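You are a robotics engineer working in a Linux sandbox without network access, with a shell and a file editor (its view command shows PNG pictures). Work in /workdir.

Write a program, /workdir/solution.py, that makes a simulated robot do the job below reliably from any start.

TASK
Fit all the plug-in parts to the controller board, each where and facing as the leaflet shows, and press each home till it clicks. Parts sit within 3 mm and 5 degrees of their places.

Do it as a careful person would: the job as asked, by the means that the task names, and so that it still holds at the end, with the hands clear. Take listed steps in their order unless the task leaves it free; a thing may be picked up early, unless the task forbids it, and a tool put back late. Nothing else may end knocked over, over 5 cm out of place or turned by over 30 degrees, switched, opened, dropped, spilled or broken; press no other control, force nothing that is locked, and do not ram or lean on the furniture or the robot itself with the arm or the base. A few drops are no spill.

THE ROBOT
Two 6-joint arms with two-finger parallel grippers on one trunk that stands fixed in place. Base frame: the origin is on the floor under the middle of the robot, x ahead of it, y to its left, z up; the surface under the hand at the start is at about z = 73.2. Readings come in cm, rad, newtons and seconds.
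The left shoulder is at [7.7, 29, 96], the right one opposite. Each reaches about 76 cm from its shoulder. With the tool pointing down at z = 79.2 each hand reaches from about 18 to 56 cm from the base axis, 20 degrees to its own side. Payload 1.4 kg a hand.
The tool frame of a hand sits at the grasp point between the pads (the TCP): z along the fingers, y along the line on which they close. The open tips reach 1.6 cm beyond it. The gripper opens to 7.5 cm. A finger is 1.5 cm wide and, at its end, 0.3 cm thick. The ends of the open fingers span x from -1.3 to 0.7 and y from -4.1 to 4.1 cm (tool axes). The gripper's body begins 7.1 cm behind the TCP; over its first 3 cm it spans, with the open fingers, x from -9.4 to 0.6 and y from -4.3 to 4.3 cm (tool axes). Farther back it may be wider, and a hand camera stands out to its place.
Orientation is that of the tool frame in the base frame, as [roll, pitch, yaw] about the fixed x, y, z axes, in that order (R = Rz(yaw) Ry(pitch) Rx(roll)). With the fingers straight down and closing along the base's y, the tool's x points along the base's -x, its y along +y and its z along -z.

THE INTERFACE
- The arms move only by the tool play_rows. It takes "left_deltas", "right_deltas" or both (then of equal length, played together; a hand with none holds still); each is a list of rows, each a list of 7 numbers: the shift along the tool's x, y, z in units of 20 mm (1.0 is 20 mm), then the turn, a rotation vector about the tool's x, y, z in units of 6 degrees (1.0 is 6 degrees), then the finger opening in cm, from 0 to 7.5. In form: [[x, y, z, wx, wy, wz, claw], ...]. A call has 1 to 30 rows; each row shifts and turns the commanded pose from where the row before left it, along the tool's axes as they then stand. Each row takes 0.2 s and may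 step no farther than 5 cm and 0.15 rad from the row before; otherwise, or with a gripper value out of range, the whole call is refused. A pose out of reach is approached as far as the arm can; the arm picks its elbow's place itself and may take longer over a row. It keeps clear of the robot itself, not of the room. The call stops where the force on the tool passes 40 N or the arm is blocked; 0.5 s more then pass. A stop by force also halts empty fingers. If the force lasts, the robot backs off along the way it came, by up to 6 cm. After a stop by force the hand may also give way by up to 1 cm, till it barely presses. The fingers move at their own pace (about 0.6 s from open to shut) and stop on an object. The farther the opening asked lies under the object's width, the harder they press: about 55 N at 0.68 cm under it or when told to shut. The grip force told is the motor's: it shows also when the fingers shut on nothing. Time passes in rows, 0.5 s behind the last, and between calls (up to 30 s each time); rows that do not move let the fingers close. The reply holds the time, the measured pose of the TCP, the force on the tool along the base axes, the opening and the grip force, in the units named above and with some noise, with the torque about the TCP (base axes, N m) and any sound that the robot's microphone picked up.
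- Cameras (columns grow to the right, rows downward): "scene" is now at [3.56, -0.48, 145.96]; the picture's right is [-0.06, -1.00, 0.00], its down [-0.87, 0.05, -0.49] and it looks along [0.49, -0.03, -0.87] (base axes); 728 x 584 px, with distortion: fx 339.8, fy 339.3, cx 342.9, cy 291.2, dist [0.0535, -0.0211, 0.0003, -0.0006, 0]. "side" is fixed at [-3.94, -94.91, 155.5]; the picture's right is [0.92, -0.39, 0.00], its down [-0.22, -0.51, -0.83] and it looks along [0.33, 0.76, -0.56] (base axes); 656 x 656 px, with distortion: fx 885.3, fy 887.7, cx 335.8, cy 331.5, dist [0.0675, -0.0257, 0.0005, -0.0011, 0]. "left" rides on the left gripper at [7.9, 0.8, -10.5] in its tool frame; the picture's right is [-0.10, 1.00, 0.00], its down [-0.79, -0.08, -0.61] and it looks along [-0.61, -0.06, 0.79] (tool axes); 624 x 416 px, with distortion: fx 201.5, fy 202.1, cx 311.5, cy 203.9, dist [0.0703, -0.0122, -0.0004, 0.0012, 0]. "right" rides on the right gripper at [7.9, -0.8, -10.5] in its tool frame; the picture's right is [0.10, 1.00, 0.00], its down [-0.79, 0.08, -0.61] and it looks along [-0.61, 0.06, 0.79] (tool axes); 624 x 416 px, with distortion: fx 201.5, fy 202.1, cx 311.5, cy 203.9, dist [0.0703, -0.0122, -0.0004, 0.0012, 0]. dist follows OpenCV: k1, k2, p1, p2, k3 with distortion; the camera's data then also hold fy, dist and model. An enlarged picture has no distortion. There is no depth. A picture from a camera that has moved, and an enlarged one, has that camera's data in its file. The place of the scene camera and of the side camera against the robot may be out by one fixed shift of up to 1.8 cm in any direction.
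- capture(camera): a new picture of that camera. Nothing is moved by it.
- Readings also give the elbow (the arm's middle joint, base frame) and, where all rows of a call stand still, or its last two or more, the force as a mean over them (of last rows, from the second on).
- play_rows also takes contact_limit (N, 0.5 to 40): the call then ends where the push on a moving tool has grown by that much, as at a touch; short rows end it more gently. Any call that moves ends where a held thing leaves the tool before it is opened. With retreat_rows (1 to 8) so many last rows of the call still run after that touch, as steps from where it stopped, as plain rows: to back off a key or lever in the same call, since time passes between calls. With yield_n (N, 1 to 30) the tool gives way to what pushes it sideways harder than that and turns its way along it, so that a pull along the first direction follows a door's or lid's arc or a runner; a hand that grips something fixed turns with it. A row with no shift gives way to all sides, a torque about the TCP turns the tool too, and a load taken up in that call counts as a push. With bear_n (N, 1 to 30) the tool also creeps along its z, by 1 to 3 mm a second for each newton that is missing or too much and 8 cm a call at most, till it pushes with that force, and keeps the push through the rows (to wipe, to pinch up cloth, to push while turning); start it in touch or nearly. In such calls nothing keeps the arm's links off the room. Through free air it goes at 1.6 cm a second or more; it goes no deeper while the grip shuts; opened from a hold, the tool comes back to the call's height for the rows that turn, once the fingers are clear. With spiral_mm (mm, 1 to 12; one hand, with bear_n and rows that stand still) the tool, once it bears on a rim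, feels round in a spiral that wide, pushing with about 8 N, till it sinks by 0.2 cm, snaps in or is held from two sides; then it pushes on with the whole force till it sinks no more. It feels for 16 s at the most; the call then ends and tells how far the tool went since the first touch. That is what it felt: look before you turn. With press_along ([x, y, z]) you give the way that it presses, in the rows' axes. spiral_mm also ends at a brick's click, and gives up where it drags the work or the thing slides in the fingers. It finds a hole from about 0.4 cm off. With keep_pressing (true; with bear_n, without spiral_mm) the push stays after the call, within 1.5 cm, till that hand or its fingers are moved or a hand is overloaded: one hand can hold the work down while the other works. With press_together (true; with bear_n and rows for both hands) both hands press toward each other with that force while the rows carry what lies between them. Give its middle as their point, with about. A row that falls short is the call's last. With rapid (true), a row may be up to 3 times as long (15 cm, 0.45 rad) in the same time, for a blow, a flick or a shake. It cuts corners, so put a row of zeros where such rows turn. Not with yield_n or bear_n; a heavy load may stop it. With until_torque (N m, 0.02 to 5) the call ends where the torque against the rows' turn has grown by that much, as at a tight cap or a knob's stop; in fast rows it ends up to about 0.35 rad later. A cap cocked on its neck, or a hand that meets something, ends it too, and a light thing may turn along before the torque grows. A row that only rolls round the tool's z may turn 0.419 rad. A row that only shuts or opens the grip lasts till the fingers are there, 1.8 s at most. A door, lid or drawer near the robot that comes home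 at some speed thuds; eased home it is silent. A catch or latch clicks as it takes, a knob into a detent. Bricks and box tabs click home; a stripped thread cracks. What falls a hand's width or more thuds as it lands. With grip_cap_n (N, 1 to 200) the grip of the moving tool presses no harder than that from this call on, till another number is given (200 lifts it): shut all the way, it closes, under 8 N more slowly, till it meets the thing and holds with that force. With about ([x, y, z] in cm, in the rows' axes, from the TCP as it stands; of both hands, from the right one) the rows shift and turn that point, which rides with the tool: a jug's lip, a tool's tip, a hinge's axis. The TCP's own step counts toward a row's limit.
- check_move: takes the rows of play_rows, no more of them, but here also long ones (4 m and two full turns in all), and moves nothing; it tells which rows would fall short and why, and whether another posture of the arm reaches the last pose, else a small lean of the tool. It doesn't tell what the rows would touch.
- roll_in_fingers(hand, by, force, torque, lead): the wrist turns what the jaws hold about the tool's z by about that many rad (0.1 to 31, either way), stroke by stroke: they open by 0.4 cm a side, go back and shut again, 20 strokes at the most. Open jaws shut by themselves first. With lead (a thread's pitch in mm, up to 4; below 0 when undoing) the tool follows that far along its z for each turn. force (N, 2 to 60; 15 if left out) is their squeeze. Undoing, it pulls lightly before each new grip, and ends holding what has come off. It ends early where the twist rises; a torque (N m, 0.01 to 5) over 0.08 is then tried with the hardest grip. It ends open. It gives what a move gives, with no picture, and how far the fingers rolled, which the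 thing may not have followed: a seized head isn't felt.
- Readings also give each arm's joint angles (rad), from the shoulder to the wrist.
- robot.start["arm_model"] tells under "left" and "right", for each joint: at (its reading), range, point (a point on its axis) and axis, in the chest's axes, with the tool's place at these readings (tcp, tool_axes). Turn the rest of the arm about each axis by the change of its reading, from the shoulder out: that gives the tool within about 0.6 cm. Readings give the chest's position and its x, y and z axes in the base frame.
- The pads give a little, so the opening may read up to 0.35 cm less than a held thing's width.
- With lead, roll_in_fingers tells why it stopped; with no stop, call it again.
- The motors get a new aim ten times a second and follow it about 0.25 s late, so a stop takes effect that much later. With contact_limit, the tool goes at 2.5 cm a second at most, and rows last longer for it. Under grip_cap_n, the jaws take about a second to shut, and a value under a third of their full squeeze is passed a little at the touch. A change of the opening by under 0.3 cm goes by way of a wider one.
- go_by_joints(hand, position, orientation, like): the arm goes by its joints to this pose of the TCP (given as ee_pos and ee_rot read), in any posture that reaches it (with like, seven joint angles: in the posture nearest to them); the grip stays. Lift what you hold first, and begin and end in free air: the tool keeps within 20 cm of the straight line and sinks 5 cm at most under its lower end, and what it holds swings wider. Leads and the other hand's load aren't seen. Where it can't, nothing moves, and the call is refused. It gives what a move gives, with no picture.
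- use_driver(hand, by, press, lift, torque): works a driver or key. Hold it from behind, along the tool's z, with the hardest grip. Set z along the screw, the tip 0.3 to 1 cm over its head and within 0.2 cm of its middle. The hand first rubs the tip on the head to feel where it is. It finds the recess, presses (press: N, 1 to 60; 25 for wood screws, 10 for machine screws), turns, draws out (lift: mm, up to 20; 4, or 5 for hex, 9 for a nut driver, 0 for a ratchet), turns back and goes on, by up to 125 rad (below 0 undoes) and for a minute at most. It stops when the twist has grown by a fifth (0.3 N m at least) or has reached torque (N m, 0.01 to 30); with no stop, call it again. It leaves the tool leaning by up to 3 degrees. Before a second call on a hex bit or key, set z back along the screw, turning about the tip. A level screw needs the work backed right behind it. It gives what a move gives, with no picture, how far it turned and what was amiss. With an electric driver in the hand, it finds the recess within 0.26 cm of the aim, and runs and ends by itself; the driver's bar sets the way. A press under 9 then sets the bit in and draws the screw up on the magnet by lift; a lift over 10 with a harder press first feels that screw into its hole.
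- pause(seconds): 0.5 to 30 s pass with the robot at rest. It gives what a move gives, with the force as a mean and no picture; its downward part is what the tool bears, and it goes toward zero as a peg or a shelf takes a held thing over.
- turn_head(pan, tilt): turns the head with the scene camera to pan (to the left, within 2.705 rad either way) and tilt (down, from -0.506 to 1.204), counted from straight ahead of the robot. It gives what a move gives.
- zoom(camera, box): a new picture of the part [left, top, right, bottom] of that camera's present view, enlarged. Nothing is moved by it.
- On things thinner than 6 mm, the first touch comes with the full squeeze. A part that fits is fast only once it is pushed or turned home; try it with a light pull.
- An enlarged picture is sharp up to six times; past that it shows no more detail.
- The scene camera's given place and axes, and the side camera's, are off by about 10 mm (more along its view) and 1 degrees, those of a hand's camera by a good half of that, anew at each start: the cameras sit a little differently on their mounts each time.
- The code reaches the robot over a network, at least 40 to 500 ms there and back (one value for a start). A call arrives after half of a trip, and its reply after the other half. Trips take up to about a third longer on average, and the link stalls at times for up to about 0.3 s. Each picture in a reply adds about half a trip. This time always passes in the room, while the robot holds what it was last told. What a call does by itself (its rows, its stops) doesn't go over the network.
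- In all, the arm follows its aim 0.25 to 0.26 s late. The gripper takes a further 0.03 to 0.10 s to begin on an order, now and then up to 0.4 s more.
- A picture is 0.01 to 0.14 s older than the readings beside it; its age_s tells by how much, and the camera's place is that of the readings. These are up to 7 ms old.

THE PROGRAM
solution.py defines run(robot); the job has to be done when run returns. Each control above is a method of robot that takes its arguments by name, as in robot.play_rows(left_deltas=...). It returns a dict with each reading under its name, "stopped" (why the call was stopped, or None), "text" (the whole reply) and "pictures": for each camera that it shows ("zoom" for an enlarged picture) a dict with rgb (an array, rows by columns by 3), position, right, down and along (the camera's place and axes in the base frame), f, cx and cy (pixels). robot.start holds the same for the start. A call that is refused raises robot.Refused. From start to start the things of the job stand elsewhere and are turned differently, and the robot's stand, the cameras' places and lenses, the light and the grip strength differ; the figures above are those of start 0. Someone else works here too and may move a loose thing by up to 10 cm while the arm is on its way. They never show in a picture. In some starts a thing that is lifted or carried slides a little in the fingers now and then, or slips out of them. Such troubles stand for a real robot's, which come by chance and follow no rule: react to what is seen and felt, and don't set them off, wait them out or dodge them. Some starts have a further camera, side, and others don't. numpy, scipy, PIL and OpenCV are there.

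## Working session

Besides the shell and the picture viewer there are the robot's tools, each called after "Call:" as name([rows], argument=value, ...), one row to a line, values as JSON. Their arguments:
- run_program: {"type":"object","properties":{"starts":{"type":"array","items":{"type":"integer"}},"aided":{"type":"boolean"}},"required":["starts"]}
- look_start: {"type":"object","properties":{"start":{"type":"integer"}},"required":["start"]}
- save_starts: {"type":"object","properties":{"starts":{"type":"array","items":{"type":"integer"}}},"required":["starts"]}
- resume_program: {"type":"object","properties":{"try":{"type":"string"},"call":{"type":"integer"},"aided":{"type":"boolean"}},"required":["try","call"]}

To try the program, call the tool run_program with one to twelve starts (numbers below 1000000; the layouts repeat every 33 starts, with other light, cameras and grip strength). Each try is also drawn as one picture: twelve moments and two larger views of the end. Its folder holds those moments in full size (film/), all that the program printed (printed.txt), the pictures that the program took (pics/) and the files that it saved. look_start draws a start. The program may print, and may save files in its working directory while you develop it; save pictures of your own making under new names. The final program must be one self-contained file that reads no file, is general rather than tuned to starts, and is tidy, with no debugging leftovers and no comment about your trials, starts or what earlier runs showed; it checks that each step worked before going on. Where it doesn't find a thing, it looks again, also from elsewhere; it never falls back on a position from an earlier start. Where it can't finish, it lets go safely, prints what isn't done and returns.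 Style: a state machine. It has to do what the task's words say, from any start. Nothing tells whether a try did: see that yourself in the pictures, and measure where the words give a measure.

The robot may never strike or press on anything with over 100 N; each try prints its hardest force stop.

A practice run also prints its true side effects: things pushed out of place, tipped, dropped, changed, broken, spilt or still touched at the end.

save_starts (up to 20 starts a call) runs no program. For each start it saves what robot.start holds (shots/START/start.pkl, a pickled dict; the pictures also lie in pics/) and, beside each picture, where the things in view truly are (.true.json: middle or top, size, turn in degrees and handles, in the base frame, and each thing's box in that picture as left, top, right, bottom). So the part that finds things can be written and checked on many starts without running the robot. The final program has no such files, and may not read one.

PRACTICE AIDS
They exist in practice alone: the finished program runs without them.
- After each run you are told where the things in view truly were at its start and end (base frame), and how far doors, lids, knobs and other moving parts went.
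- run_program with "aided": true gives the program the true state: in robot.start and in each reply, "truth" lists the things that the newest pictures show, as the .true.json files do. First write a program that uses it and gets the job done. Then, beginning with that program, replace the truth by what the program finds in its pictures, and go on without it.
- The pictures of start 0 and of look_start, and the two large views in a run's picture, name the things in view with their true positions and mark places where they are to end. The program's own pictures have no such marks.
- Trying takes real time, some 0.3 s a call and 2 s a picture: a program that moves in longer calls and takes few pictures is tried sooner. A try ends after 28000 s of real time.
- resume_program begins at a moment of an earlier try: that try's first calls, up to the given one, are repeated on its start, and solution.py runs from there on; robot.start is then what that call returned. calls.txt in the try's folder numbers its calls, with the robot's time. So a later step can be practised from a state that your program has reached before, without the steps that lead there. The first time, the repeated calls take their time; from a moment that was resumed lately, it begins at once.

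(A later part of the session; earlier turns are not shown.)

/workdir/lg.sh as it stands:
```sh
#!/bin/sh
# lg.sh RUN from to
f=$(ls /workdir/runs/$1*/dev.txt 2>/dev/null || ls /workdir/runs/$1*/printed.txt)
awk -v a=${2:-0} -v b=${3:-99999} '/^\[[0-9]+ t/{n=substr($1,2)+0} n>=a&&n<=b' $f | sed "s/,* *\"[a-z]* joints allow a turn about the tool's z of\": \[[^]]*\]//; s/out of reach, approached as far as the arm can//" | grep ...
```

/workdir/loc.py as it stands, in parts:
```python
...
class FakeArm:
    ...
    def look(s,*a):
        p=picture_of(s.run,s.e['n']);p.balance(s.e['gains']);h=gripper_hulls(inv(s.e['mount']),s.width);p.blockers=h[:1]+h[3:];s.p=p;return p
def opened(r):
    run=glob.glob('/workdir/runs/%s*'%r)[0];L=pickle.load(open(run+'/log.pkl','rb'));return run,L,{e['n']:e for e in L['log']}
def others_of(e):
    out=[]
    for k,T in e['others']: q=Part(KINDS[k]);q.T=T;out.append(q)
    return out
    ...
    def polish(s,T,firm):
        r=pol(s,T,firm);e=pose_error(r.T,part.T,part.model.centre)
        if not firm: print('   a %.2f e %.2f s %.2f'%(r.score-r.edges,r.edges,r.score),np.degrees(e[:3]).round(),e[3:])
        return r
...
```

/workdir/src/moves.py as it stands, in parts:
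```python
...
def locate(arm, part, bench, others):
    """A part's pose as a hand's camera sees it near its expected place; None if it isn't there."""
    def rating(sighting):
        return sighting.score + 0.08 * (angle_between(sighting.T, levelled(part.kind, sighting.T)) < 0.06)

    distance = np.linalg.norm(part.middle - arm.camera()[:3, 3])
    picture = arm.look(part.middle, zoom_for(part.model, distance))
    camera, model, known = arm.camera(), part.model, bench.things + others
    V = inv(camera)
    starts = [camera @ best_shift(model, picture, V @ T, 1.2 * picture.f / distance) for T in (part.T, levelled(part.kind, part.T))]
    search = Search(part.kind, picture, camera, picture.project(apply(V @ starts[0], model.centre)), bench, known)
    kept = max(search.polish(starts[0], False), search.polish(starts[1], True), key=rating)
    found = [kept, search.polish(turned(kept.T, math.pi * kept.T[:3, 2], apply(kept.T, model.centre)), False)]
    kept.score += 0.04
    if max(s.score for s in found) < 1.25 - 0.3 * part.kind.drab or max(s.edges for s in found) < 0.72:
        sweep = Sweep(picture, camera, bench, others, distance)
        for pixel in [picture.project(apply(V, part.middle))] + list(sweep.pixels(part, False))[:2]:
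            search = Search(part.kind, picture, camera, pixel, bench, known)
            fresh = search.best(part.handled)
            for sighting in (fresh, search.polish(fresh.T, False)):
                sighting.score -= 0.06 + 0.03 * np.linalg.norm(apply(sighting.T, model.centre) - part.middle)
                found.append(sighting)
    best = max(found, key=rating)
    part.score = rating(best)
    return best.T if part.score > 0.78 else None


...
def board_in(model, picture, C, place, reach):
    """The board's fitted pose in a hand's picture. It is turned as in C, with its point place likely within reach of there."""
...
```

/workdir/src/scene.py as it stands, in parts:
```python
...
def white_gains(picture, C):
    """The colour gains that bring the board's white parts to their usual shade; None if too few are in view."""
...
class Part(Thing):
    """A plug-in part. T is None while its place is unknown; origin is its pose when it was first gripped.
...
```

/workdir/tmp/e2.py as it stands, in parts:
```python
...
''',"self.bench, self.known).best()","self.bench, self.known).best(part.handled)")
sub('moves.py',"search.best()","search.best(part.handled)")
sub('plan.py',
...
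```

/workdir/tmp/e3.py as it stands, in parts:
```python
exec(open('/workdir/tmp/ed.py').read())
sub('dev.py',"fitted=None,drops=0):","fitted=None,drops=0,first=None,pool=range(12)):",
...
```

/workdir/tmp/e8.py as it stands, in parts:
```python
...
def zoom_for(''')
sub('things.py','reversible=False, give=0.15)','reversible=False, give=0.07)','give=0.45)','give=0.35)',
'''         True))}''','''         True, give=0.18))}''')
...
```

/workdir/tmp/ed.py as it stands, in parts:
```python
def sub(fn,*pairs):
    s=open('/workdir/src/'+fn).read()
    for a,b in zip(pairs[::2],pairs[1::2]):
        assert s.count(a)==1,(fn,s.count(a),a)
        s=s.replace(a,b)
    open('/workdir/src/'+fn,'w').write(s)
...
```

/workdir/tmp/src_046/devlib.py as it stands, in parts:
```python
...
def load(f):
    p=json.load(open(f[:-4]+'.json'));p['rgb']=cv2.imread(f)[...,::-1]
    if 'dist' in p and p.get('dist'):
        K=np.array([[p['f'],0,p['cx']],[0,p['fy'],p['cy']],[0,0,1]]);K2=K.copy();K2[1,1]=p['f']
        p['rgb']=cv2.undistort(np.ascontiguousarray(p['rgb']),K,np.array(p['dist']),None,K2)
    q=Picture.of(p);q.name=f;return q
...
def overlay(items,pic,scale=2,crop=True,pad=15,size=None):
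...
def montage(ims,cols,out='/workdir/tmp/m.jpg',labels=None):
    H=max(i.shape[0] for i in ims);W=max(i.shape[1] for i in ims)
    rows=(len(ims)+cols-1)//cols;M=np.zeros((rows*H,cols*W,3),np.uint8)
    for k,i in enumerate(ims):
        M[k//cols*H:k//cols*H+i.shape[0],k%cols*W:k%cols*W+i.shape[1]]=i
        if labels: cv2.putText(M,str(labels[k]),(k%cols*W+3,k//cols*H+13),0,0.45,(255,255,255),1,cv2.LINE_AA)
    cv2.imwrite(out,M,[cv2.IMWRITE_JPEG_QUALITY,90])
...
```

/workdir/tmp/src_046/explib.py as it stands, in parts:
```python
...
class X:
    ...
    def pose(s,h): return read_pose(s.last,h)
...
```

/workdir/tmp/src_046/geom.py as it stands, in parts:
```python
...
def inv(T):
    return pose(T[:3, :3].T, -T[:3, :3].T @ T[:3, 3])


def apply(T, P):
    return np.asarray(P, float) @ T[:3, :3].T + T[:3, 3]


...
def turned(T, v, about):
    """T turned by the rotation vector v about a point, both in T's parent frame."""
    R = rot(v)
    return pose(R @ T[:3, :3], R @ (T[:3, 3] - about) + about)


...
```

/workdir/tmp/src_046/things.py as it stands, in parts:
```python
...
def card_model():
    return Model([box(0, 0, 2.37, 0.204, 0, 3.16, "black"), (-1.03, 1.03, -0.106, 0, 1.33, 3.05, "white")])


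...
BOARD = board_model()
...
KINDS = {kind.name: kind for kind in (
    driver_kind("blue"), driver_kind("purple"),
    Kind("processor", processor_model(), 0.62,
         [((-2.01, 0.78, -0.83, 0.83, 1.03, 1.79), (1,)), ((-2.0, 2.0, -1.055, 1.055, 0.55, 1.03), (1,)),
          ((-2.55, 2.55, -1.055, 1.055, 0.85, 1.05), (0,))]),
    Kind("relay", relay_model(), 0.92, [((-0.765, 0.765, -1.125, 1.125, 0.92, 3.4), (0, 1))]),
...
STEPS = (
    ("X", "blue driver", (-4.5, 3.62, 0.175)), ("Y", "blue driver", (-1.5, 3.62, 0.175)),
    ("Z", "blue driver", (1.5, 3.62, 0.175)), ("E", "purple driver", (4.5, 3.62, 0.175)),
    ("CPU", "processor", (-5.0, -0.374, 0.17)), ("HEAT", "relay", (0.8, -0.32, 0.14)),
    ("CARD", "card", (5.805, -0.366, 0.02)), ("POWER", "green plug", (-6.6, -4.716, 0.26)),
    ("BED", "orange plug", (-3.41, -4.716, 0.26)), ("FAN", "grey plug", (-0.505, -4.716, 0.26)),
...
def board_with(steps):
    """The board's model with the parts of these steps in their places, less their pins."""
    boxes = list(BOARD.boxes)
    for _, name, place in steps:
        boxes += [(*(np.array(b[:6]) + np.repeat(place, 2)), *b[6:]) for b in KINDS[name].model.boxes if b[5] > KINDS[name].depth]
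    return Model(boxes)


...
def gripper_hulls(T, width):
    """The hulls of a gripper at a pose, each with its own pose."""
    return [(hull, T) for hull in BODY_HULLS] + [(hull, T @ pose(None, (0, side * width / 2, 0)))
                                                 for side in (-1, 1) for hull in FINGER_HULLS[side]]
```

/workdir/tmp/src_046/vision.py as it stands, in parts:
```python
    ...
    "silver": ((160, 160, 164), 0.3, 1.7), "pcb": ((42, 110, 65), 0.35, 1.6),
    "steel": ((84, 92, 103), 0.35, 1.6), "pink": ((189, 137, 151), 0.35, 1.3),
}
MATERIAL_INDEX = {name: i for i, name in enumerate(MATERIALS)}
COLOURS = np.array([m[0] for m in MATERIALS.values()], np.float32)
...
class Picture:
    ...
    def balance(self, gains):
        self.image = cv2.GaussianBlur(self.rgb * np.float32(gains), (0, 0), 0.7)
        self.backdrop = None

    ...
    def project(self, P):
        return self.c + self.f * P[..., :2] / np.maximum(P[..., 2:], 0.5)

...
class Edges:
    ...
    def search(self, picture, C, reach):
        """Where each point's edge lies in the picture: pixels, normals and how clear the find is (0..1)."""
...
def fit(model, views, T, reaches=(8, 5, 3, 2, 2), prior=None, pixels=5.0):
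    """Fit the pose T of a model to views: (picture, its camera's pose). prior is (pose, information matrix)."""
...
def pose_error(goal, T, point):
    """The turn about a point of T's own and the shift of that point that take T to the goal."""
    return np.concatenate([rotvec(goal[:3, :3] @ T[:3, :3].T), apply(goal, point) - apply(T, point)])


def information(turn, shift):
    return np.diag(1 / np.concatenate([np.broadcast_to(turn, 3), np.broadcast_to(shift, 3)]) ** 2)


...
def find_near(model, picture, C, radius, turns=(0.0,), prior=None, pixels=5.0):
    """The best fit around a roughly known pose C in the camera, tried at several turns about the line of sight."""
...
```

```bash
cd /workdir; ./lg.sh 049_start193 25 200 | grep -v extra | grep -v 'check every\|look_around\|recover\|find_parts' | cut -c1-150 | head -70
```

```text
    red fuse [45.2  5.6 75.4] tilt 88 yaw -89 score 1.72
    green fuse [35.7 -8.6 73.4] tilt 88 yaw -35 score 1.91
    bridge [ 50.6 -20.8  75.6] tilt 2 yaw 90 score 1.64
[41 t1281 r79] approach red fuse
   plan 23.3 l ?+15- tip[-0.46, 0.2, 1.36] drop [30. -4. 73.]
   #43 board 0.26 [-0.2 -0.4  0. ] [-1.454  1.087  0.185]
TROUBLE the red fuse isn't where it was
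[55 t1310 r107] approach red fuse
   plan 23.3 l ?+15- tip[-0.46, 0.2, 1.36] drop [30. -4. 73.]
   #57 board 0.27 [-0.4 -0.2 -0. ] [-1.445  1.029  0.146]
TROUBLE the red fuse isn't where it was
[69 t1333 r138] search red fuse
[71 t1352 r155] approach red fuse
   plan 14.1 l x-90- tip[0.0, -0.16, 2.08] put [30.  4. 73.]
   #73 locate 0.69 None
TROUBLE the red fuse isn't where it was
[85 t1385 r194] search red fuse
[87 t1402 r206] approach red fuse
   plan 14.5 r ?+165+ tip[-0.3, -0.35, 1.73] drop [30. -5. 74.]
   #90 locate 1.63 [-123.3   48.4   46.6] [ 2.237  1.711 -1.689]
   plan 34.2 l ?+105+ tip[0.31, 0.46, 1.22] drop [30. -4. 73.]
   #93 locate 0.85 [ 24.2  49.  -71.7] [0.53  2.786 1.421]
   plan 17.1 l y-30+ tip[0.36, 0.0, 1.67] pass > x-90- tip[0.0, -0.16, 0.71] gap 0.58 2.8 [32. -0. 85.]
   #95 locate 1.13 [-4.7  1.  -3.2] [-0.099 -0.7   -0.042]
   plan 15.7 l y-15+ tip[-0.03, 0.0, 1.54] pass > x-90- tip[0.0, -0.16, 0.71] gap 0.36 2.9 [32. -0. 85.]
[95 t1463 r274] straddle red fuse
   reach 1 calls [-0.09  -0.001 -0.007]
   reach 2 calls [0.062 0.012 0.103]
[99 t1481 r281] grasp red fuse
TROUBLE the fingers missed the red fuse
[112 t1491 r306] approach red fuse
   plan 17.6 l ?+0- tip[-0.16, 0.2, 1.3] drop [30. -3. 74.]
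   #114 locate 1.08 [-39.  -24.5 -94.2] [-0.294 -1.276 -0.464]
   plan 9.9 l ?+165+ tip[0.3, 0.13, 0.92] drop [29.  4. 73.]
   #116 locate 0.50 None
TROUBLE the red fuse isn't where it was
[128 t1554 r383] approach red fuse
   plan 18.8 l ?+0- tip[-0.16, 0.2, 1.31] drop [30. -3. 74.]
   #130 locate 0.97 [ 87.1 111.6 -36.6] [-0.317 -1.437 -0.079]
   plan 11.6 l ?+45- tip[-0.59, 0.12, 0.96] drop [31. -4. 73.]
[130 t1576 r413] straddle red fuse
   reach 1 calls [-0.02  -0.042 -0.029]
   reach 5 calls [-0.719 -0.005 -1.2  ]
   reach 5 calls [-0.687  0.037 -1.128]
TROUBLE the fingers don't get round the red fuse
   #144 JUMP [-2.  0. -1. -1. -1. -2.]
[155 t1615 r446] approach red fuse
   plan 14.4 l ?+135- tip[-0.3, 0.07, 0.96] drop [29.  4. 73.]
   #157 locate 1.76 [10.1 -1.   0.7] [-0.005  0.02  -0.798]
   plan 14.8 l ?+45- tip[-0.31, 0.12, 0.96] drop [31. -4. 73.]
   #159 locate 0.91 [-6.1 -0.3 -2.5] [-0.074 -0.248  0.244]
   plan 11.9 l ?+90- tip[-0.3, -0.01, 0.95] drop [29.  4. 73.]
   #161 locate 1.51 [0.8 1.9 3.3] [ 0.182 -0.172 -0.43 ]
   plan 14.1 l ?+0- tip[-0.3, 0.21, 0.97] drop [31. -4. 73.]
   #163 locate 0.99 [-1.6 -2.3 -1.7] [ 0.041 -0.306  0.403]
   plan 13.5 l ?+0- tip[-0.6, 0.13, 0.96] drop [31. -4. 73.]
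real 511 cpu 263 sim 1664 calls 163 mem 508 fitted 10 ["43:red fuse isn't where it was", "57:red fuse isn't where it was", "73:red fuse isn't where it
```

```bash
cd /workdir; ls runs/048_start189/pics | head -5; head -5 runs/048_start189/calls.txt; wc -l runs/048_start189/calls.txt; cat > tmp/v2.py <<'E'
"""v2.py run size cols n...: overlays for resumed runs"""
import sys;sys.path.insert(0,'/workdir/src')
from devlib import *
from job import *
def pics_of(run):
    L=pickle.load(open(run+'/log.pkl','rb'));out={}
    F=glob.glob(run+'/pics/*_zoom.png');F.sort(key=lambda f:int(os.path.basename(f).split('_')[0]))
    hand=[f for f in F if json.load(open(f[:-4]+'.json'))['position'][2]<130]
    es=L['log'];hand=hand[-len(es):]
    return L,{e['n']:(e,f) for e,f in zip(es,hand)}
if __name__=='__main__':
    run=glob.glob('/workdir/runs/%s*'%sys.argv[1])[0];size=int(sys.argv[2]);L,P=pics_of(run);ims=[]
    for a in sys.argv[4:]:
        e,f=P[int(a.lstrip('w'))];p=load(f);m=KINDS[e['kind']].model
        C=inv(e['camera'])@e['found'] if e.get('found') is not None else e['got'] if e.get('got') is not None else inv(e['camera'])@e['T']
        items=[(m,C)]+([(board_with([STEPS[k] for k in e['fitted']]),e['board'])] if 'board' in e else [])
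        ims.append(overlay(items,p,crop='w' not in a,pad=70,size=size))
    montage(ims,int(sys.argv[3]),labels=sys.argv[4:])
E
python tmp/v2.py 048 400 4 41 59 95 118 130 137 165 178; cp tmp/m.jpg tmp/a.jpg; python tmp/v2.py 049 400 4 w43 73 93 95; python - <<'E'
import cv2,numpy as np
a=[cv2.imread('/workdir/tmp/%s.jpg'%n) for n in ('a','m')];w=max(x.shape[1] for x in a)
cv2.imwrite('/workdir/tmp/m.jpg',np.vstack([np.pad(x,((0,0),(0,w-x.shape[1]),(0,0))) for x in a]))
E
```

```text
404_scene.json
404_scene.png
405_left.json
405_left.png
406_right.json
1 1.7 s go_by_joints
2 2.8 s go_by_joints
3 4.1 s turn_head
4 4.2 s zoom
5 4.4 s zoom
558 runs/048_start189/calls.txt
```

View /workdir/tmp/m.jpg

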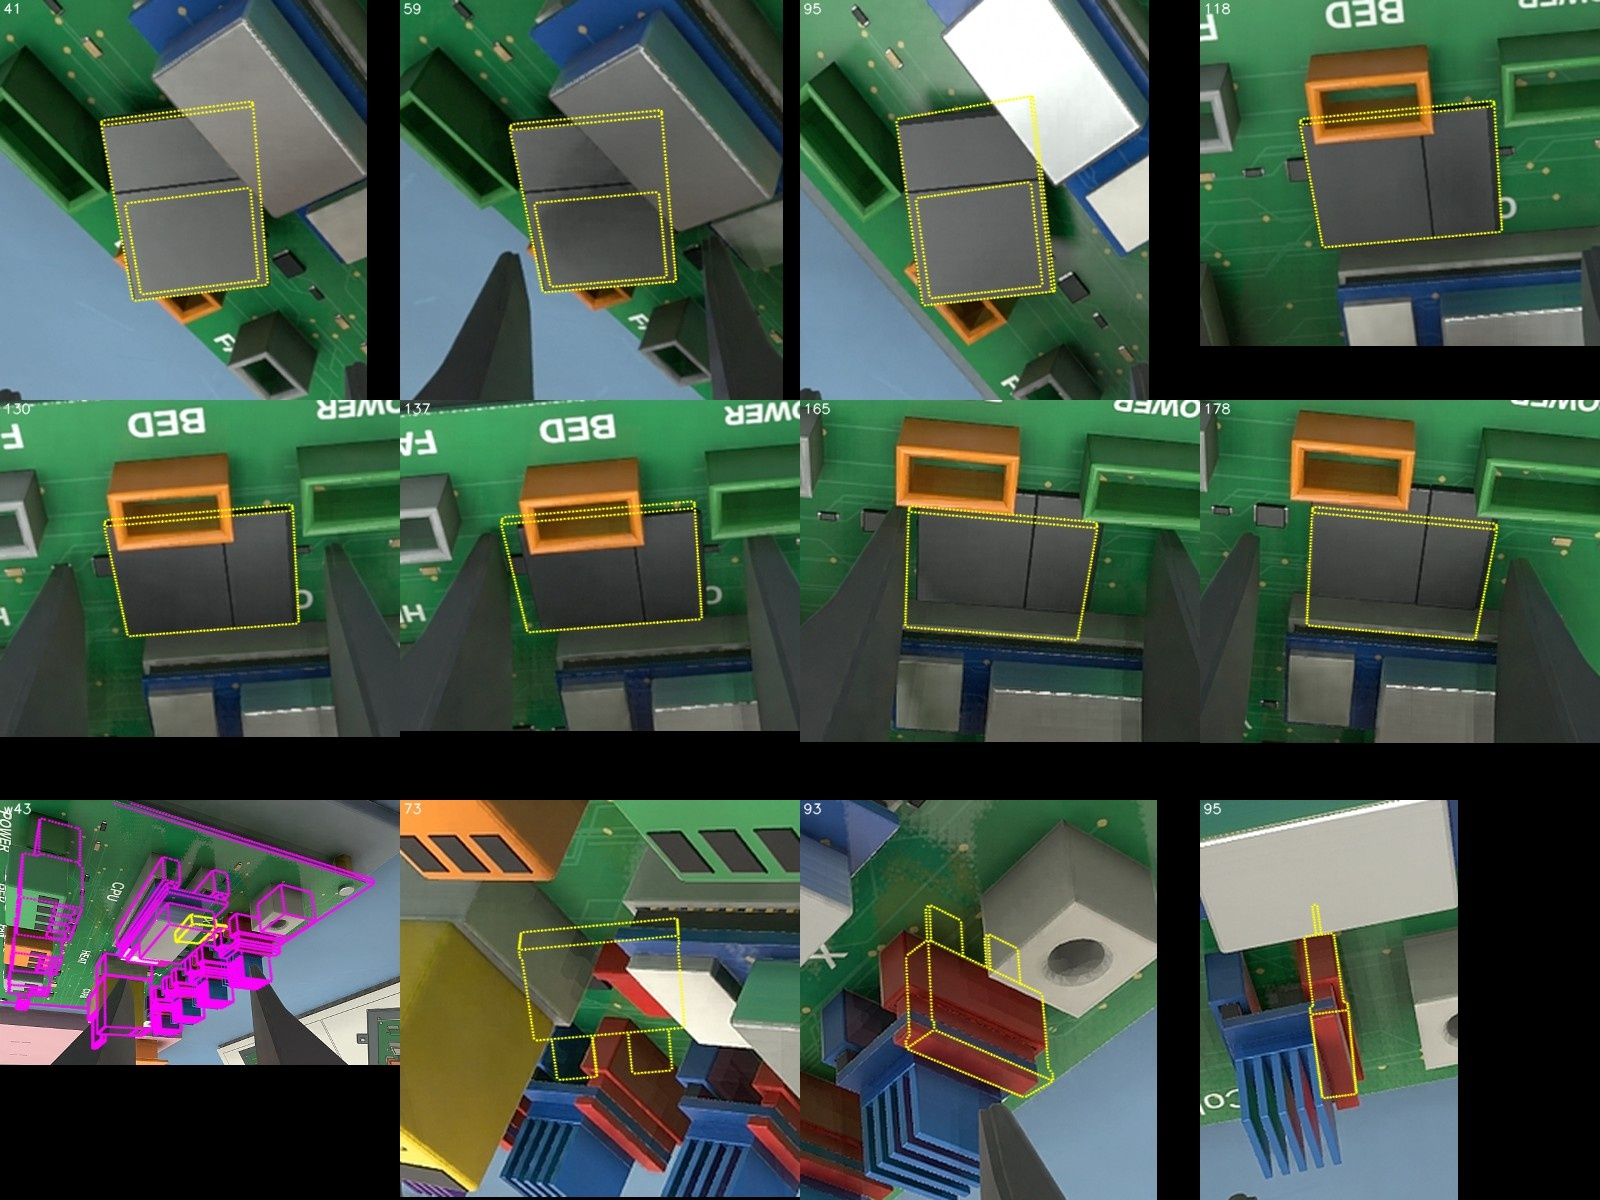

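```bash
cd /workdir; grep -h "cal \|fingers \[" runs/049_start193/dev.txt runs/048_start189/dev.txt | head -30; cat > tmp/s9.py <<'E'
import sys;sys.path.insert(0,'/workdir/tmp');sys.path.insert(0,'/workdir')
from v2 import *
import loc
def test(p,e,bench,tag):
    model=board_with([STEPS[k] for k in e['fitted']]);C=inv(e['camera'])@bench.board.T;place=apply(inv(bench.board.T),apply(e['T'],KINDS[e['kind']].model.centre))
    a=board_in(model,p,C,place,.8);b=find_near(model,p,C,1.5*p.f/17,(0,-.04,.04),information(.03,1.))
    print(tag,'%.2f'%a.support,pose_error(a.T,C,place).round(2),'%.2f'%b.support,pose_error(b.T,C,place).round(2))
for r in ('048','049'):
    run=glob.glob('/workdir/runs/%s*'%r)[0];L,P=pics_of(run)
    for n,(e,f) in P.items():
        if e['state']=='approach':
            p=load(f);p.balance(e['gains']);h=gripper_hulls(inv(e['mount']),e['width']);p.blockers=h[:1]+h[3:];test(p,e,L['bench'],(r,n))
for r,ns in (('046_start193',(772,786)),('046_start189',(371,374,391,393,396))):
    run,L,log=loc.opened(r)
    for n in ns: test(loc.FakeArm(run,log[n]).look(),log[n],L['bench'],(r,n))
E
python tmp/s9.py
```

```text
   #36 cal 0.51 [ 2.1 -1.5 -2.1] [-2.57 -0.75 -0.07]
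   #38 cal 0.51 [0.8 0.6 0. ] [ 0.02 -0.08 -0.16]
   #40 cal 0.54 [ 0.3 -0.2 -0. ] [-0.16 -0.14 -0.08]
   #15 cal 0.57 [ 3.7  0.1 -3.4] [-0.03 -2.07 -0.96]
   #19 cal 0.55 [-0.8  0.8  0.2] [-0.05  0.31  0.17]
   #21 cal 0.60 [-0.5 -0.7 -0.4] [-0.18  0.01  0.01]
   #25 cal 0.54 [-0.1  0.4  0.3] [-0.07 -0.19 -0.1 ]
   #28 cal 0.53 [0.7 0.  1.1] [-0.55  0.55  0.57]
   #32 cal 0.56 [-0.1  0.  -0.5] [-0.22  0.26  0.13]
   #34 cal 0.50 [ 0.7 -0.3 -0.4] [-0.17 -0.02 -0.15]
   #38 cal 0.55 [-0.5  0.1 -0.1] [0.   0.   0.13]
('048', 41) 0.57 [-0.01  0.01  0.01  0.09  0.22  0.31] 0.58 [-0.01  0.01  0.01  0.1   0.22  0.31]
('048', 73) 0.57 [-0.01  0.01  0.01  0.1   0.19  0.23] 0.58 [-0.01  0.01  0.01  0.1   0.19  0.24]
('048', 77) 0.57 [-0.   -0.    0.    0.06 -0.04  0.06] 0.56 [ 0.01 -0.01  0.01  0.07 -0.03  0.05]
('048', 79) 0.56 [-0.01  0.01  0.01  0.04  0.18  0.22] 0.57 [-0.01  0.01  0.01  0.04  0.18  0.22]
('048', 81) 0.64 [ 0.    0.   -0.    0.11  0.15  0.03] 0.64 [ 0.    0.   -0.    0.11  0.15  0.03]
('048', 95) 0.53 [-0.01  0.    0.01  0.11  0.28  0.25] 0.54 [-0.01  0.    0.01  0.1   0.28  0.26]
('048', 118) 0.68 [-0.   -0.    0.    0.02 -0.01  0.09] 0.68 [-0.01 -0.    0.    0.02 -0.01  0.09]
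('048', 153) 0.70 [-0.    0.    0.    0.2  -0.03  0.08] 0.71 [-0.01  0.    0.    0.2  -0.03  0.1 ]
('048', 192) 0.67 [-0.   -0.    0.   -0.01  0.    0.1 ] 0.67 [-0.   -0.    0.   -0.01 -0.    0.1 ]
('049', 43) 0.26 [-0.   -0.01  0.   -1.45  1.09  0.19] 0.31 [-0.05 -0.08  0.03 -1.61  1.06  0.25]
('049', 57) 0.27 [-0.01 -0.   -0.   -1.45  1.03  0.15] 0.31 [-0.05 -0.07  0.03 -1.43  1.04  0.32]
('049', 73) 0.22 [-0.   -0.    0.   -1.5   0.32 -0.01] 0.37 [-0.02 -0.06 -0.   -1.64  0.21 -0.17]
('049', 90) 0.51 [ 0.   -0.01 -0.01 -0.16  0.23 -0.02] 0.57 [-0.01 -0.01 -0.01 -0.19  0.19 -0.02]
('049', 93) 0.16 [ 0.   -0.    0.   -0.06 -0.26 -0.18] 0.33 [-0.03 -0.08  0.01 -1.69  0.92  0.07]
('049', 95) 0.21 [-0.    0.   -0.   -1.41  0.3  -0.1 ] 0.34 [ 0.01 -0.03 -0.04 -1.47  0.41 -0.64]
('049', 114) 0.22 [-0.   -0.    0.   -1.16  0.89  0.32] 0.24 [-0.05 -0.03 -0.05 -1.33  1.03  0.5 ]
('049', 116) 0.30 [-0.   -0.   -0.01  0.56 -1.11 -0.46] 0.54 [ 0.01 -0.03 -0.03  0.61 -1.09 -0.81]
('049', 130) 0.33 [-0.    0.01  0.   -1.36  1.11  0.23] 0.25 [-0.04 -0.03 -0.   -1.36  1.09  0.17]
('049', 157) 0.43 [-0.    0.   -0.    1.26 -0.81 -0.26] 0.41 [ 0.01  0.04  0.01  1.28 -0.81 -0.27]
('049', 159) 0.17 [-0.    0.   -0.   -1.43 -0.21 -0.15] 0.20 [-0.03 -0.06  0.03 -1.21  0.73  0.12]
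('049', 161) 0.46 [ 0.    0.   -0.01  1.05 -0.91 -0.53] 0.51 [ 0.   -0.   -0.02  1.03 -0.92 -0.57]
('049', 163) 0.17 [-0.   -0.   -0.   -1.24 -0.26 -0.07] 0.20 [-0.04 -0.05  0.02 -1.09  0.73  0.18]
('046_start193', 772) 0.66 [ 0.    0.01 -0.    0.07  0.12  0.08] 0.67 [ 0.    0.01 -0.    0.07  0.13  0.07]
('046_start193', 786) 0.67 [ 0.    0.01 -0.    0.02  0.15  0.08] 0.67 [ 0.    0.01 -0.    0.02  0.15  0.07]
('046_start189', 371) 0.66 [ 0.   -0.    0.    0.25 -0.    0.24] 0.65 [ 0.   -0.    0.    0.25 -0.    0.24]
('046_start189', 374) 0.71 [-0.    0.   -0.    0.07  0.02  0.06] 0.71 [-0.    0.   -0.    0.07  0.02  0.06]
('046_start189', 391) 0.50 [-0.01  0.    0.01  0.1   0.29  0.09] 0.50 [-0.01  0.01  0.01  0.07  0.28  0.04]
('046_start189', 393) 0.58 [ 0.   -0.   -0.    0.19  0.16 -0.03] 0.58 [ 0.01 -0.   -0.    0.19  0.16 -0.03]
('046_start189', 396) 0.60 [-0.   -0.   -0.    0.16 -0.07  0.27] 0.60 [-0.01 -0.   -0.    0.16 -0.09  0.31]
```

```bash
cd /workdir; cp -r src tmp/src_049; for r in runs/04[256]_*; do grep -h "cal 0" $r/dev.txt | awk '{printf "%s ",$3} END {print ""}'; done | awk '{m=1; for(i=1;i<=NF;i++) if($i<m) m=$i; printf "%d/%s ",NF,m} END {print ""}'
cat > tmp/e4.py <<'E'
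exec(open('/workdir/tmp/ed.py').read())
sub('vision.py','''"pink": ((189, 137, 151), 0.35, 1.3),
''','''"pink": ((189, 137, 151), 0.35, 1.3),
    "seam": ((30, 30, 32), 0.2, 5.0),
''')
sub('things.py','''(-1.03, 1.03, -0.106, 0, 1.33, 3.05, "white")])''','''(-1.03, 1.03, -0.106, 0, 1.33, 3.05, "white"),
                  (-1.18, 1.18, 0.09, 0.104, 1.075, 1.125, "seam", 0.4)])''')
sub('moves.py','''    found = [kept, search.polish(turned(kept.T, math.pi * kept.T[:3, 2], apply(kept.T, model.centre)), False)]
''','''    axes = kept.T[:3, 2::-1].T[:1 + (part.kind.drab and part.kind.thin)]
    found = [kept] + [search.polish(turned(kept.T, math.pi * axis, apply(kept.T, model.centre)), False) for axis in axes]
''')
E
python tmp/e4.py; cat > tmp/s10.py <<'E'
import sys;sys.path.insert(0,'/workdir/tmp');sys.path.insert(0,'/workdir')
from v2 import *
import loc
kind=KINDS['card'];m=kind.model;ims=[]
def both(p,C,tag):
    out=[]
    for flip in (0,1):
        T=turned(C,flip*math.pi*C[:3,1],apply(C,m.centre));g=fit(m,[(p,np.eye(4))],T,(4,3,2,2),(T,information(.03,.2)));out.append((g.support,g.T))
    print(tag,['%.2f'%o[0] for o in out]);ims.append(overlay([(m,max(out,key=lambda o:o[0])[1])],p,size=300,pad=20))
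run,L,log=loc.opened('046_start189')
for n in (371,374,391,393,396,428):
    e=log[n];part=Part(kind);part.T=e['T'];part.origin=pose();arm=loc.FakeArm(run,e);T=locate(arm,part,L['bench'],loc.others_of(e))
    if T is not None: both(arm.p,inv(e['camera'])@T,(n,'%.2f'%part.score,(T[:3,:3].T@[0,0,1]).round(2),T[:2,2].round(2)))
run=glob.glob('/workdir/runs/048*')[0];L,P=pics_of(run)
for n in (118,153,192):
    e,f=P[n];p=load(f);p.balance(e['gains']);p.blockers=[(board_with(STEPS[:6]),inv(e['camera'])@L['bench'].board.T)];both(p,inv(e['camera'])@e['found'],n)
montage(ims,5)
E
python tmp/s10.py
```

```text
8/0.57 8/0.63 8/0.66 8/0.65 8/0.57 8/0.53 8/0.63 8/0.53 8/0.63 8/0.57 8/0.59 8/0.52 8/0.63 8/0.57 8/0.67 8/0.51 8/0.63 8/0.59 5/0.51 8/0.65 8/0.62 8/0.56 8/0.63 8/0.63 8/0.65 8/0.71 8/0.52 8/0.59 8/0.54 8/0.57 8/0.57 8/0.55 
(371, '0.97', array([-0.29,  0.91,  0.28]), array([-0.45, -0.85])) ['0.78', '0.79']
(374, '1.00', array([-0.27,  0.92,  0.29]), array([-0.47, -0.84])) ['0.87', '0.81']
(391, '1.15', array([-0.31,  0.9 ,  0.31]), array([-0.44, -0.84])) ['0.85', '0.83']
(393, '1.18', array([-0.22,  0.95,  0.23]), array([-0.45, -0.86])) ['0.88', '0.78']
(396, '1.13', array([-0.29,  0.91,  0.3 ]), array([-0.45, -0.84])) ['0.91', '0.84']
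(428, '1.02', array([-0.26,  0.92,  0.29]), array([-0.46, -0.84])) ['0.81', '0.80']
118 ['0.77', '0.79']
153 ['0.76', '0.75']
192 ['0.77', '0.77']
```

View /workdir/tmp/m.jpg

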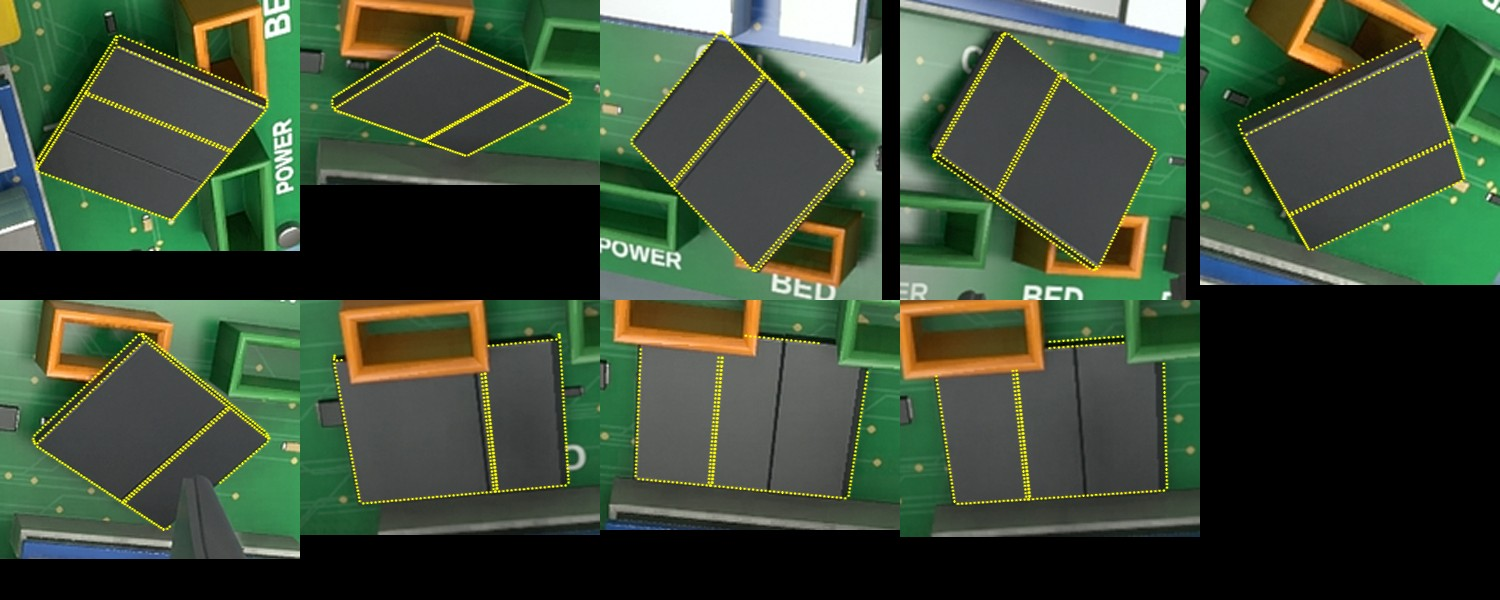

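```bash
cd /workdir; sed -i 's/0.09, 0.104, 1.075, 1.125, "seam", 0.4/0.09, 0.104, 1.15, 1.2, "seam", 0.6/' src/things.py; python tmp/s10.py; cat > tmp/s11.py <<'E'
import sys;sys.path.insert(0,'/workdir/tmp');sys.path.insert(0,'/workdir')
from loc import *
ims=[]
for r in sorted(glob.glob('runs/04[256]_*')):
    run,L,log=opened(os.path.basename(r));es=[e for e in log.values() if e['state']=='calibrate']
    if len(es)<=8: continue
    ok=[int(l.split()[0][1:]) for l in open(run+'/dev.txt') if ' cal ' in l];out=[]
    for e in es:
        if e['n'] in ok: out.append(e['hand'][0]+'+');continue
        p=FakeArm(run,e).look();C=inv(e['camera'])@L['bench'].board.T
        g=find_near(BOARD,p,C,90,(0,-.06,.06,-.12,.12));g2=find_near(BOARD,p,g.T,10);p.balance(white_gains(p,g2.T) if white_gains(p,g2.T) is not None else 1.);g3=find_near(BOARD,p,g2.T,10)
        out.append('%s%.2f/%.2f/%.2f'%(e['hand'][0],g.support,g2.support,g3.support))
        if len(ims)<8: ims.append(overlay([(BOARD,g.T)],p,size=440))
    print(r[5:],' '.join(out),flush=True)
montage(ims,4)
E
timeout 250 python tmp/s11.py; grep -n "class Calibration" -A75 src/arms.py
```

```text
(371, '1.12', array([-0.3 ,  0.91,  0.29]), array([-0.44, -0.85])) ['0.84', '0.75']
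(374, '0.96', array([-0.27,  0.92,  0.29]), array([-0.47, -0.84])) ['0.84', '0.78']
(391, '1.15', array([-0.31,  0.9 ,  0.3 ]), array([-0.44, -0.84])) ['0.88', '0.79']
(393, '1.20', array([-0.26,  0.93,  0.27]), array([-0.46, -0.85])) ['0.87', '0.72']
(396, '1.13', array([-0.29,  0.91,  0.3 ]), array([-0.45, -0.84])) ['0.91', '0.80']
(428, '1.13', array([-0.26,  0.92,  0.29]), array([-0.46, -0.84])) ['0.91', '0.75']
118 ['0.72', '0.89']
153 ['0.68', '0.92']
192 ['0.71', '0.90']
042_start101 l0.80/0.79/0.80 l+ l+ l0.44/0.44/0.42 l+ l+ r+ r+ r+ r+
042_start107 l+ l0.48/0.46/0.49 l+ l+ l+ r+ r+ r+ r+
042_start119 l+ l0.46/0.42/0.40 l+ l0.49/0.48/0.50 l+ l+ r+ r+ r+ r+
042_start93 l0.33/0.33/0.42 l+ l0.32/0.32/0.40 l+ l+ l0.49/0.49/0.64 l+ r+ r+ r+ r+
042_start97 l0.58/0.58/0.58 l+ l+ l+ l+ r+ r+ r+ r+
045_start137 l+ l0.48/0.48/0.48 l+ l+ l+ r+ r+ r+ r+
045_start143 l0.39/0.39/0.42 l0.37/0.37/0.38 l0.40/0.40/0.43 l0.33/0.33/0.35 l+ l0.46/0.46/0.50 l0.36/0.36/0.39 r0.46/0.45/0.48 r+ r0.34/0.34/0.39 r+ r0.49/0.49/0.52 r+ r+
045_start147 l+ l+ l0.45/0.41/0.45 l+ l+ r+ r+ r+ r+
045_start150 l+ l+ l0.50/0.50/0.60 l+ l+ r+ r+ r+ r+
046_start186 l0.60/0.60/0.60 l+ l0.46/0.47/0.46 l+ l+ l+ r+ r+ r+ r+
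046_start187 l+ l+ l+ l0.47/0.46/0.46 l+ r+ r+ r+ r+
046_start193 l+ l+ l+ l+ r0.63/0.63/0.65 r+ r+ r+ r+
308:class Calibration:
309-    """The board's pose and both arms' errors, fitted to all sights of the board from the hands."""
310-
311-    def __init__(self, arms, board):
312-        self.arms, self.first_guess, self.board, self.sights = arms, board, board, []
313-        self.state = np.zeros(4 + 24 * len(arms))
314-        self.spread = np.concatenate([(0.015, 1.5, 1.5, 0.3)] + [ERROR_SPREAD] * len(arms))
315-
316-    def add(self, arm, picture, fitted):
317-        """Take in the board's fitted pose in a hand's picture."""
318-        doubt = 4 * np.linalg.inv(fitted.information + 1e-6 * np.eye(6))
319-        doubt += np.linalg.inv(information(0.0015, 0.035))
320-        self.sights.append((arm, picture.stance, fitted.T, np.linalg.cholesky(np.linalg.inv(doubt)).T))
321-        self.solve()
322-
323-    def fix_board(self):
324-        """Keep the board's pose as it is from now on."""
325-        self.first_guess, self.state[:4], self.spread[:4] = self.board, 0.0, 1e-4
326-
327-    def solve(self):
328-        for _ in range(3):
329-            H = np.diag(1 / self.spread ** 2)
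330-            b = -H @ self.state
331-            for arm, stance, seen, weight in self.sights:
332-                miss, J = self.system(arm, stance, seen)
333-                miss, J = weight @ miss, weight @ J
334-                trust = 1 / (1 + miss @ miss / 40)
335-                H += trust * J.T @ J
336-                b += trust * J.T @ miss
337-            self.state += np.linalg.solve(H, b)
338-            self.board = pose(rz(self.state[0]) @ self.first_guess[:3, :3], self.first_guess[:3, 3] + self.state[1:4])
339-            for k, arm in enumerate(self.arms):
340-                arm.errors = ERROR_MEAN + self.state[4 + 24 * k:28 + 24 * k]
341-
342-    def system(self, arm, stance, seen):
343-        """How far the board is seen from where it is expected, and how that expectation changes with the state."""
344-        flange, points, axes = arm_chain(arm.hand, stance.joints(arm.errors))
345-        tool = flange @ pose(None, arm.errors[SHIFT])
346-        V = inv(tool @ arm.camera_on_tool())
347-        centre = apply(self.board, BOARD.centre)
348-
349-        def turns(axes, points):
350-            return np.hstack([axes, np.cross(axes, centre - points)]).T
351-
352-        joints, R = turns(axes, points), tool[:3, :3]
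353-        J = np.zeros((6, len(self.state)))
354-        J[:, :1] = turns(np.array([[0.0, 0.0, 1.0]]), self.board[:3, 3])
355-        J[3:, 1:4] = np.eye(3)
356-        k = 4 + 24 * self.arms.index(arm)
357-        J[:, k:k + 24] = -np.hstack([joints, -joints * stance.pull, joints * stance.load, turns(R.T, tool[:3, 3]),
358-                                     np.vstack([np.zeros((3, 3)), R])])
359-        return pose_error(seen, V @ self.board, BOARD.centre), np.vstack([V[:3, :3] @ J[:3], V[:3, :3] @ J[3:]])
```

View /workdir/tmp/m.jpg

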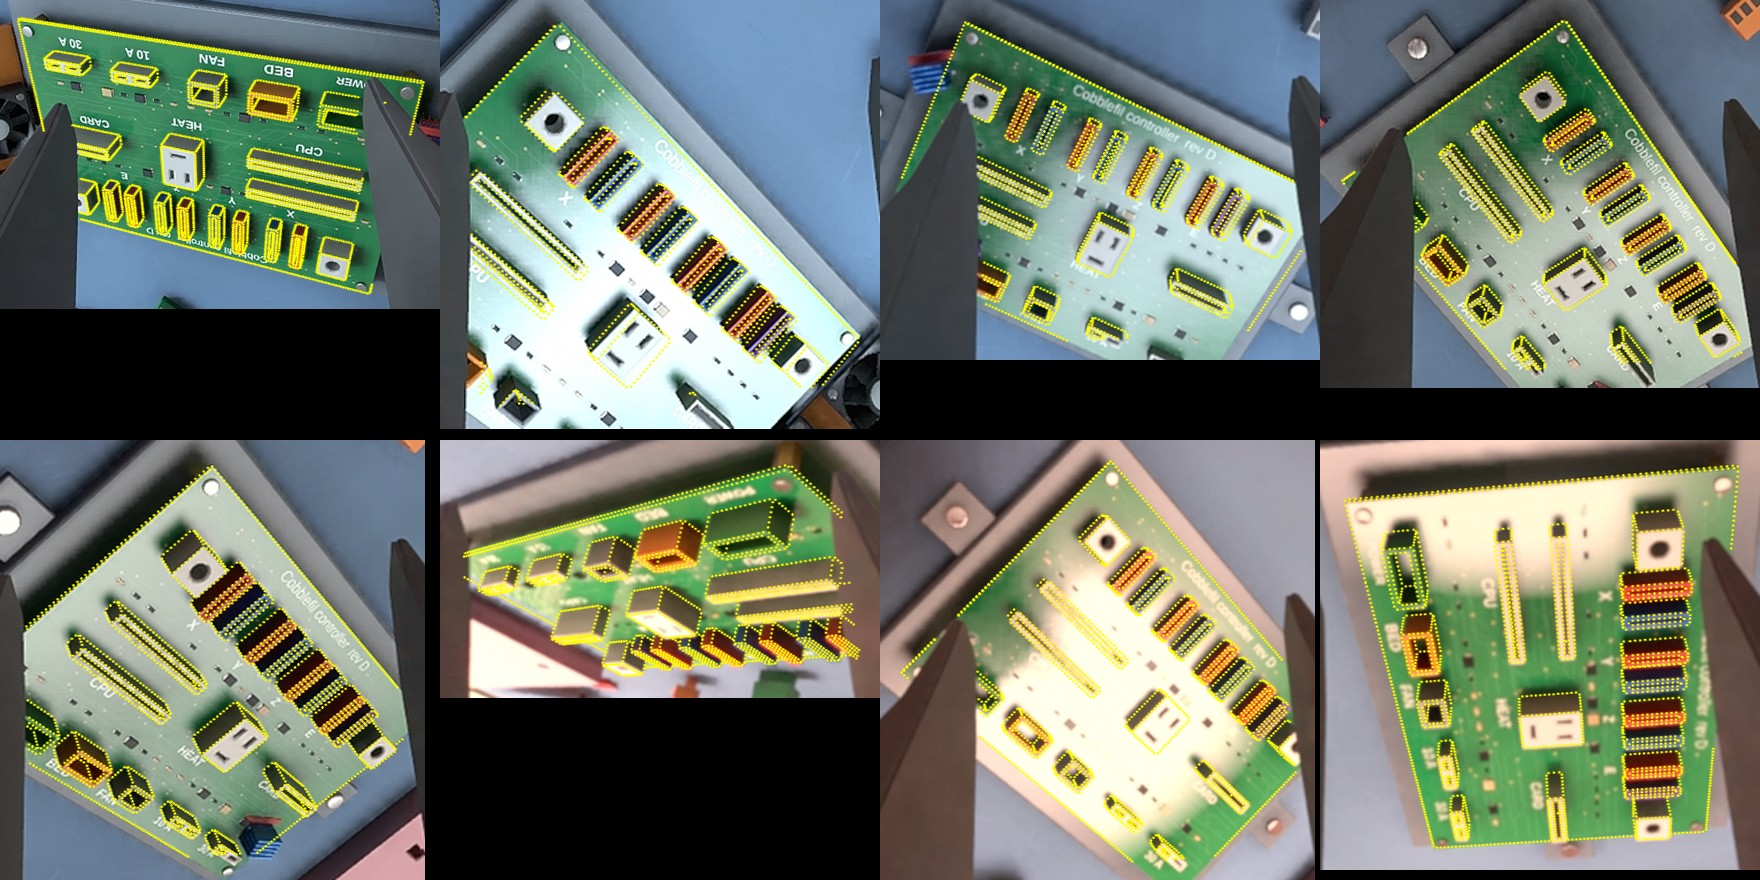

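```bash
cd /workdir; cat > tmp/s12.py <<'E'
import sys;sys.path.insert(0,'/workdir/tmp');sys.path.insert(0,'/workdir')
from loc import *
cv2.setNumThreads(1)
for r in sys.argv[1:]:
    run,L,log=opened(r);es=[e for e in log.values() if e['state']=='calibrate'];out=[]
    for e in es[:6]:
        p=FakeArm(run,e).look();C=inv(e['camera'])@L['bench'].board.T
        g=find_near(BOARD,p,C,90,(0,-.06,.06));e0=pose_error(g.T,C,BOARD.centre)
        px=np.linalg.norm(p.project(apply(g.T,BOARD.centre))-p.project(apply(C,BOARD.centre)))
        bad=[find_near(BOARD,p,g.T@pose(rz(a),d),12) for a,d in ((0,(3,0,0)),(0,(-3,0,0)),(0,(1.3,0,0)),(0,(0,1.8,0)),(.15,(0,0,0)),(0,(0,0,2.5)))]
        bad=[b.support for b in bad if np.linalg.norm(pose_error(b.T,g.T,BOARD.centre)*([10]*3+[1]*3))>.5]
        out.append('%.2f|%.2f(%dpx %.0fd)'%(g.support,max(bad,default=0),px,np.degrees(np.linalg.norm(e0[:3]))))
    print(r,' '.join(out),flush=True)
E
(timeout 200 python tmp/s12.py 045_start143 042_start101 042_start97 046_start186 > tmp/o1.txt &) ; timeout 200 python tmp/s12.py 042_start93 042_start103 046_start193 045_start139; sleep 3; cat tmp/o1.txt
```

```text
042_start93 0.33|0.26(28px 5d) 0.62|0.37(43px 4d) 0.32|0.18(24px 2d) 0.65|0.41(22px 2d) 0.56|0.34(24px 1d) 0.49|0.30(20px 1d)
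042_start103 0.65|0.41(38px 3d) 0.70|0.41(7px 1d) 0.66|0.42(6px 2d) 0.84|0.46(1px 1d) 0.72|0.36(26px 6d) 0.76|0.39(8px 1d)
046_start193 0.71|0.48(25px 3d) 0.53|0.50(26px 2d) 0.74|0.47(25px 2d) 0.63|0.39(29px 2d) 0.63|0.47(44px 5d) 0.80|0.51(31px 4d)
045_start139 0.66|0.41(20px 2d) 0.60|0.48(2px 1d) 0.76|0.39(0px 0d) 0.65|0.37(3px 1d) 0.67|0.37(5px 4d) 0.66|0.41(4px 1d)
045_start143 0.39|0.22(7px 4d) 0.36|0.31(7px 5d) 0.40|0.20(26px 4d) 0.33|0.24(11px 4d) 0.62|0.30(27px 5d) 0.46|0.29(9px 1d)
042_start101 0.80|0.45(21px 5d) 0.57|0.34(15px 5d) 0.89|0.47(10px 1d) 0.44|0.32(14px 7d) 0.76|0.52(8px 1d) 0.66|0.53(4px 0d)
042_start97 0.58|0.34(14px 2d) 0.85|0.48(15px 1d) 0.57|0.31(4px 2d) 0.64|0.34(8px 1d) 0.83|0.49(7px 1d) 0.66|0.42(16px 2d)
046_start186 0.60|0.43(37px 4d) 0.80|0.43(45px 4d) 0.46|0.36(41px 3d) 0.75|0.47(42px 4d) 0.71|0.40(40px 3d) 0.74|0.47(48px 3d)
```

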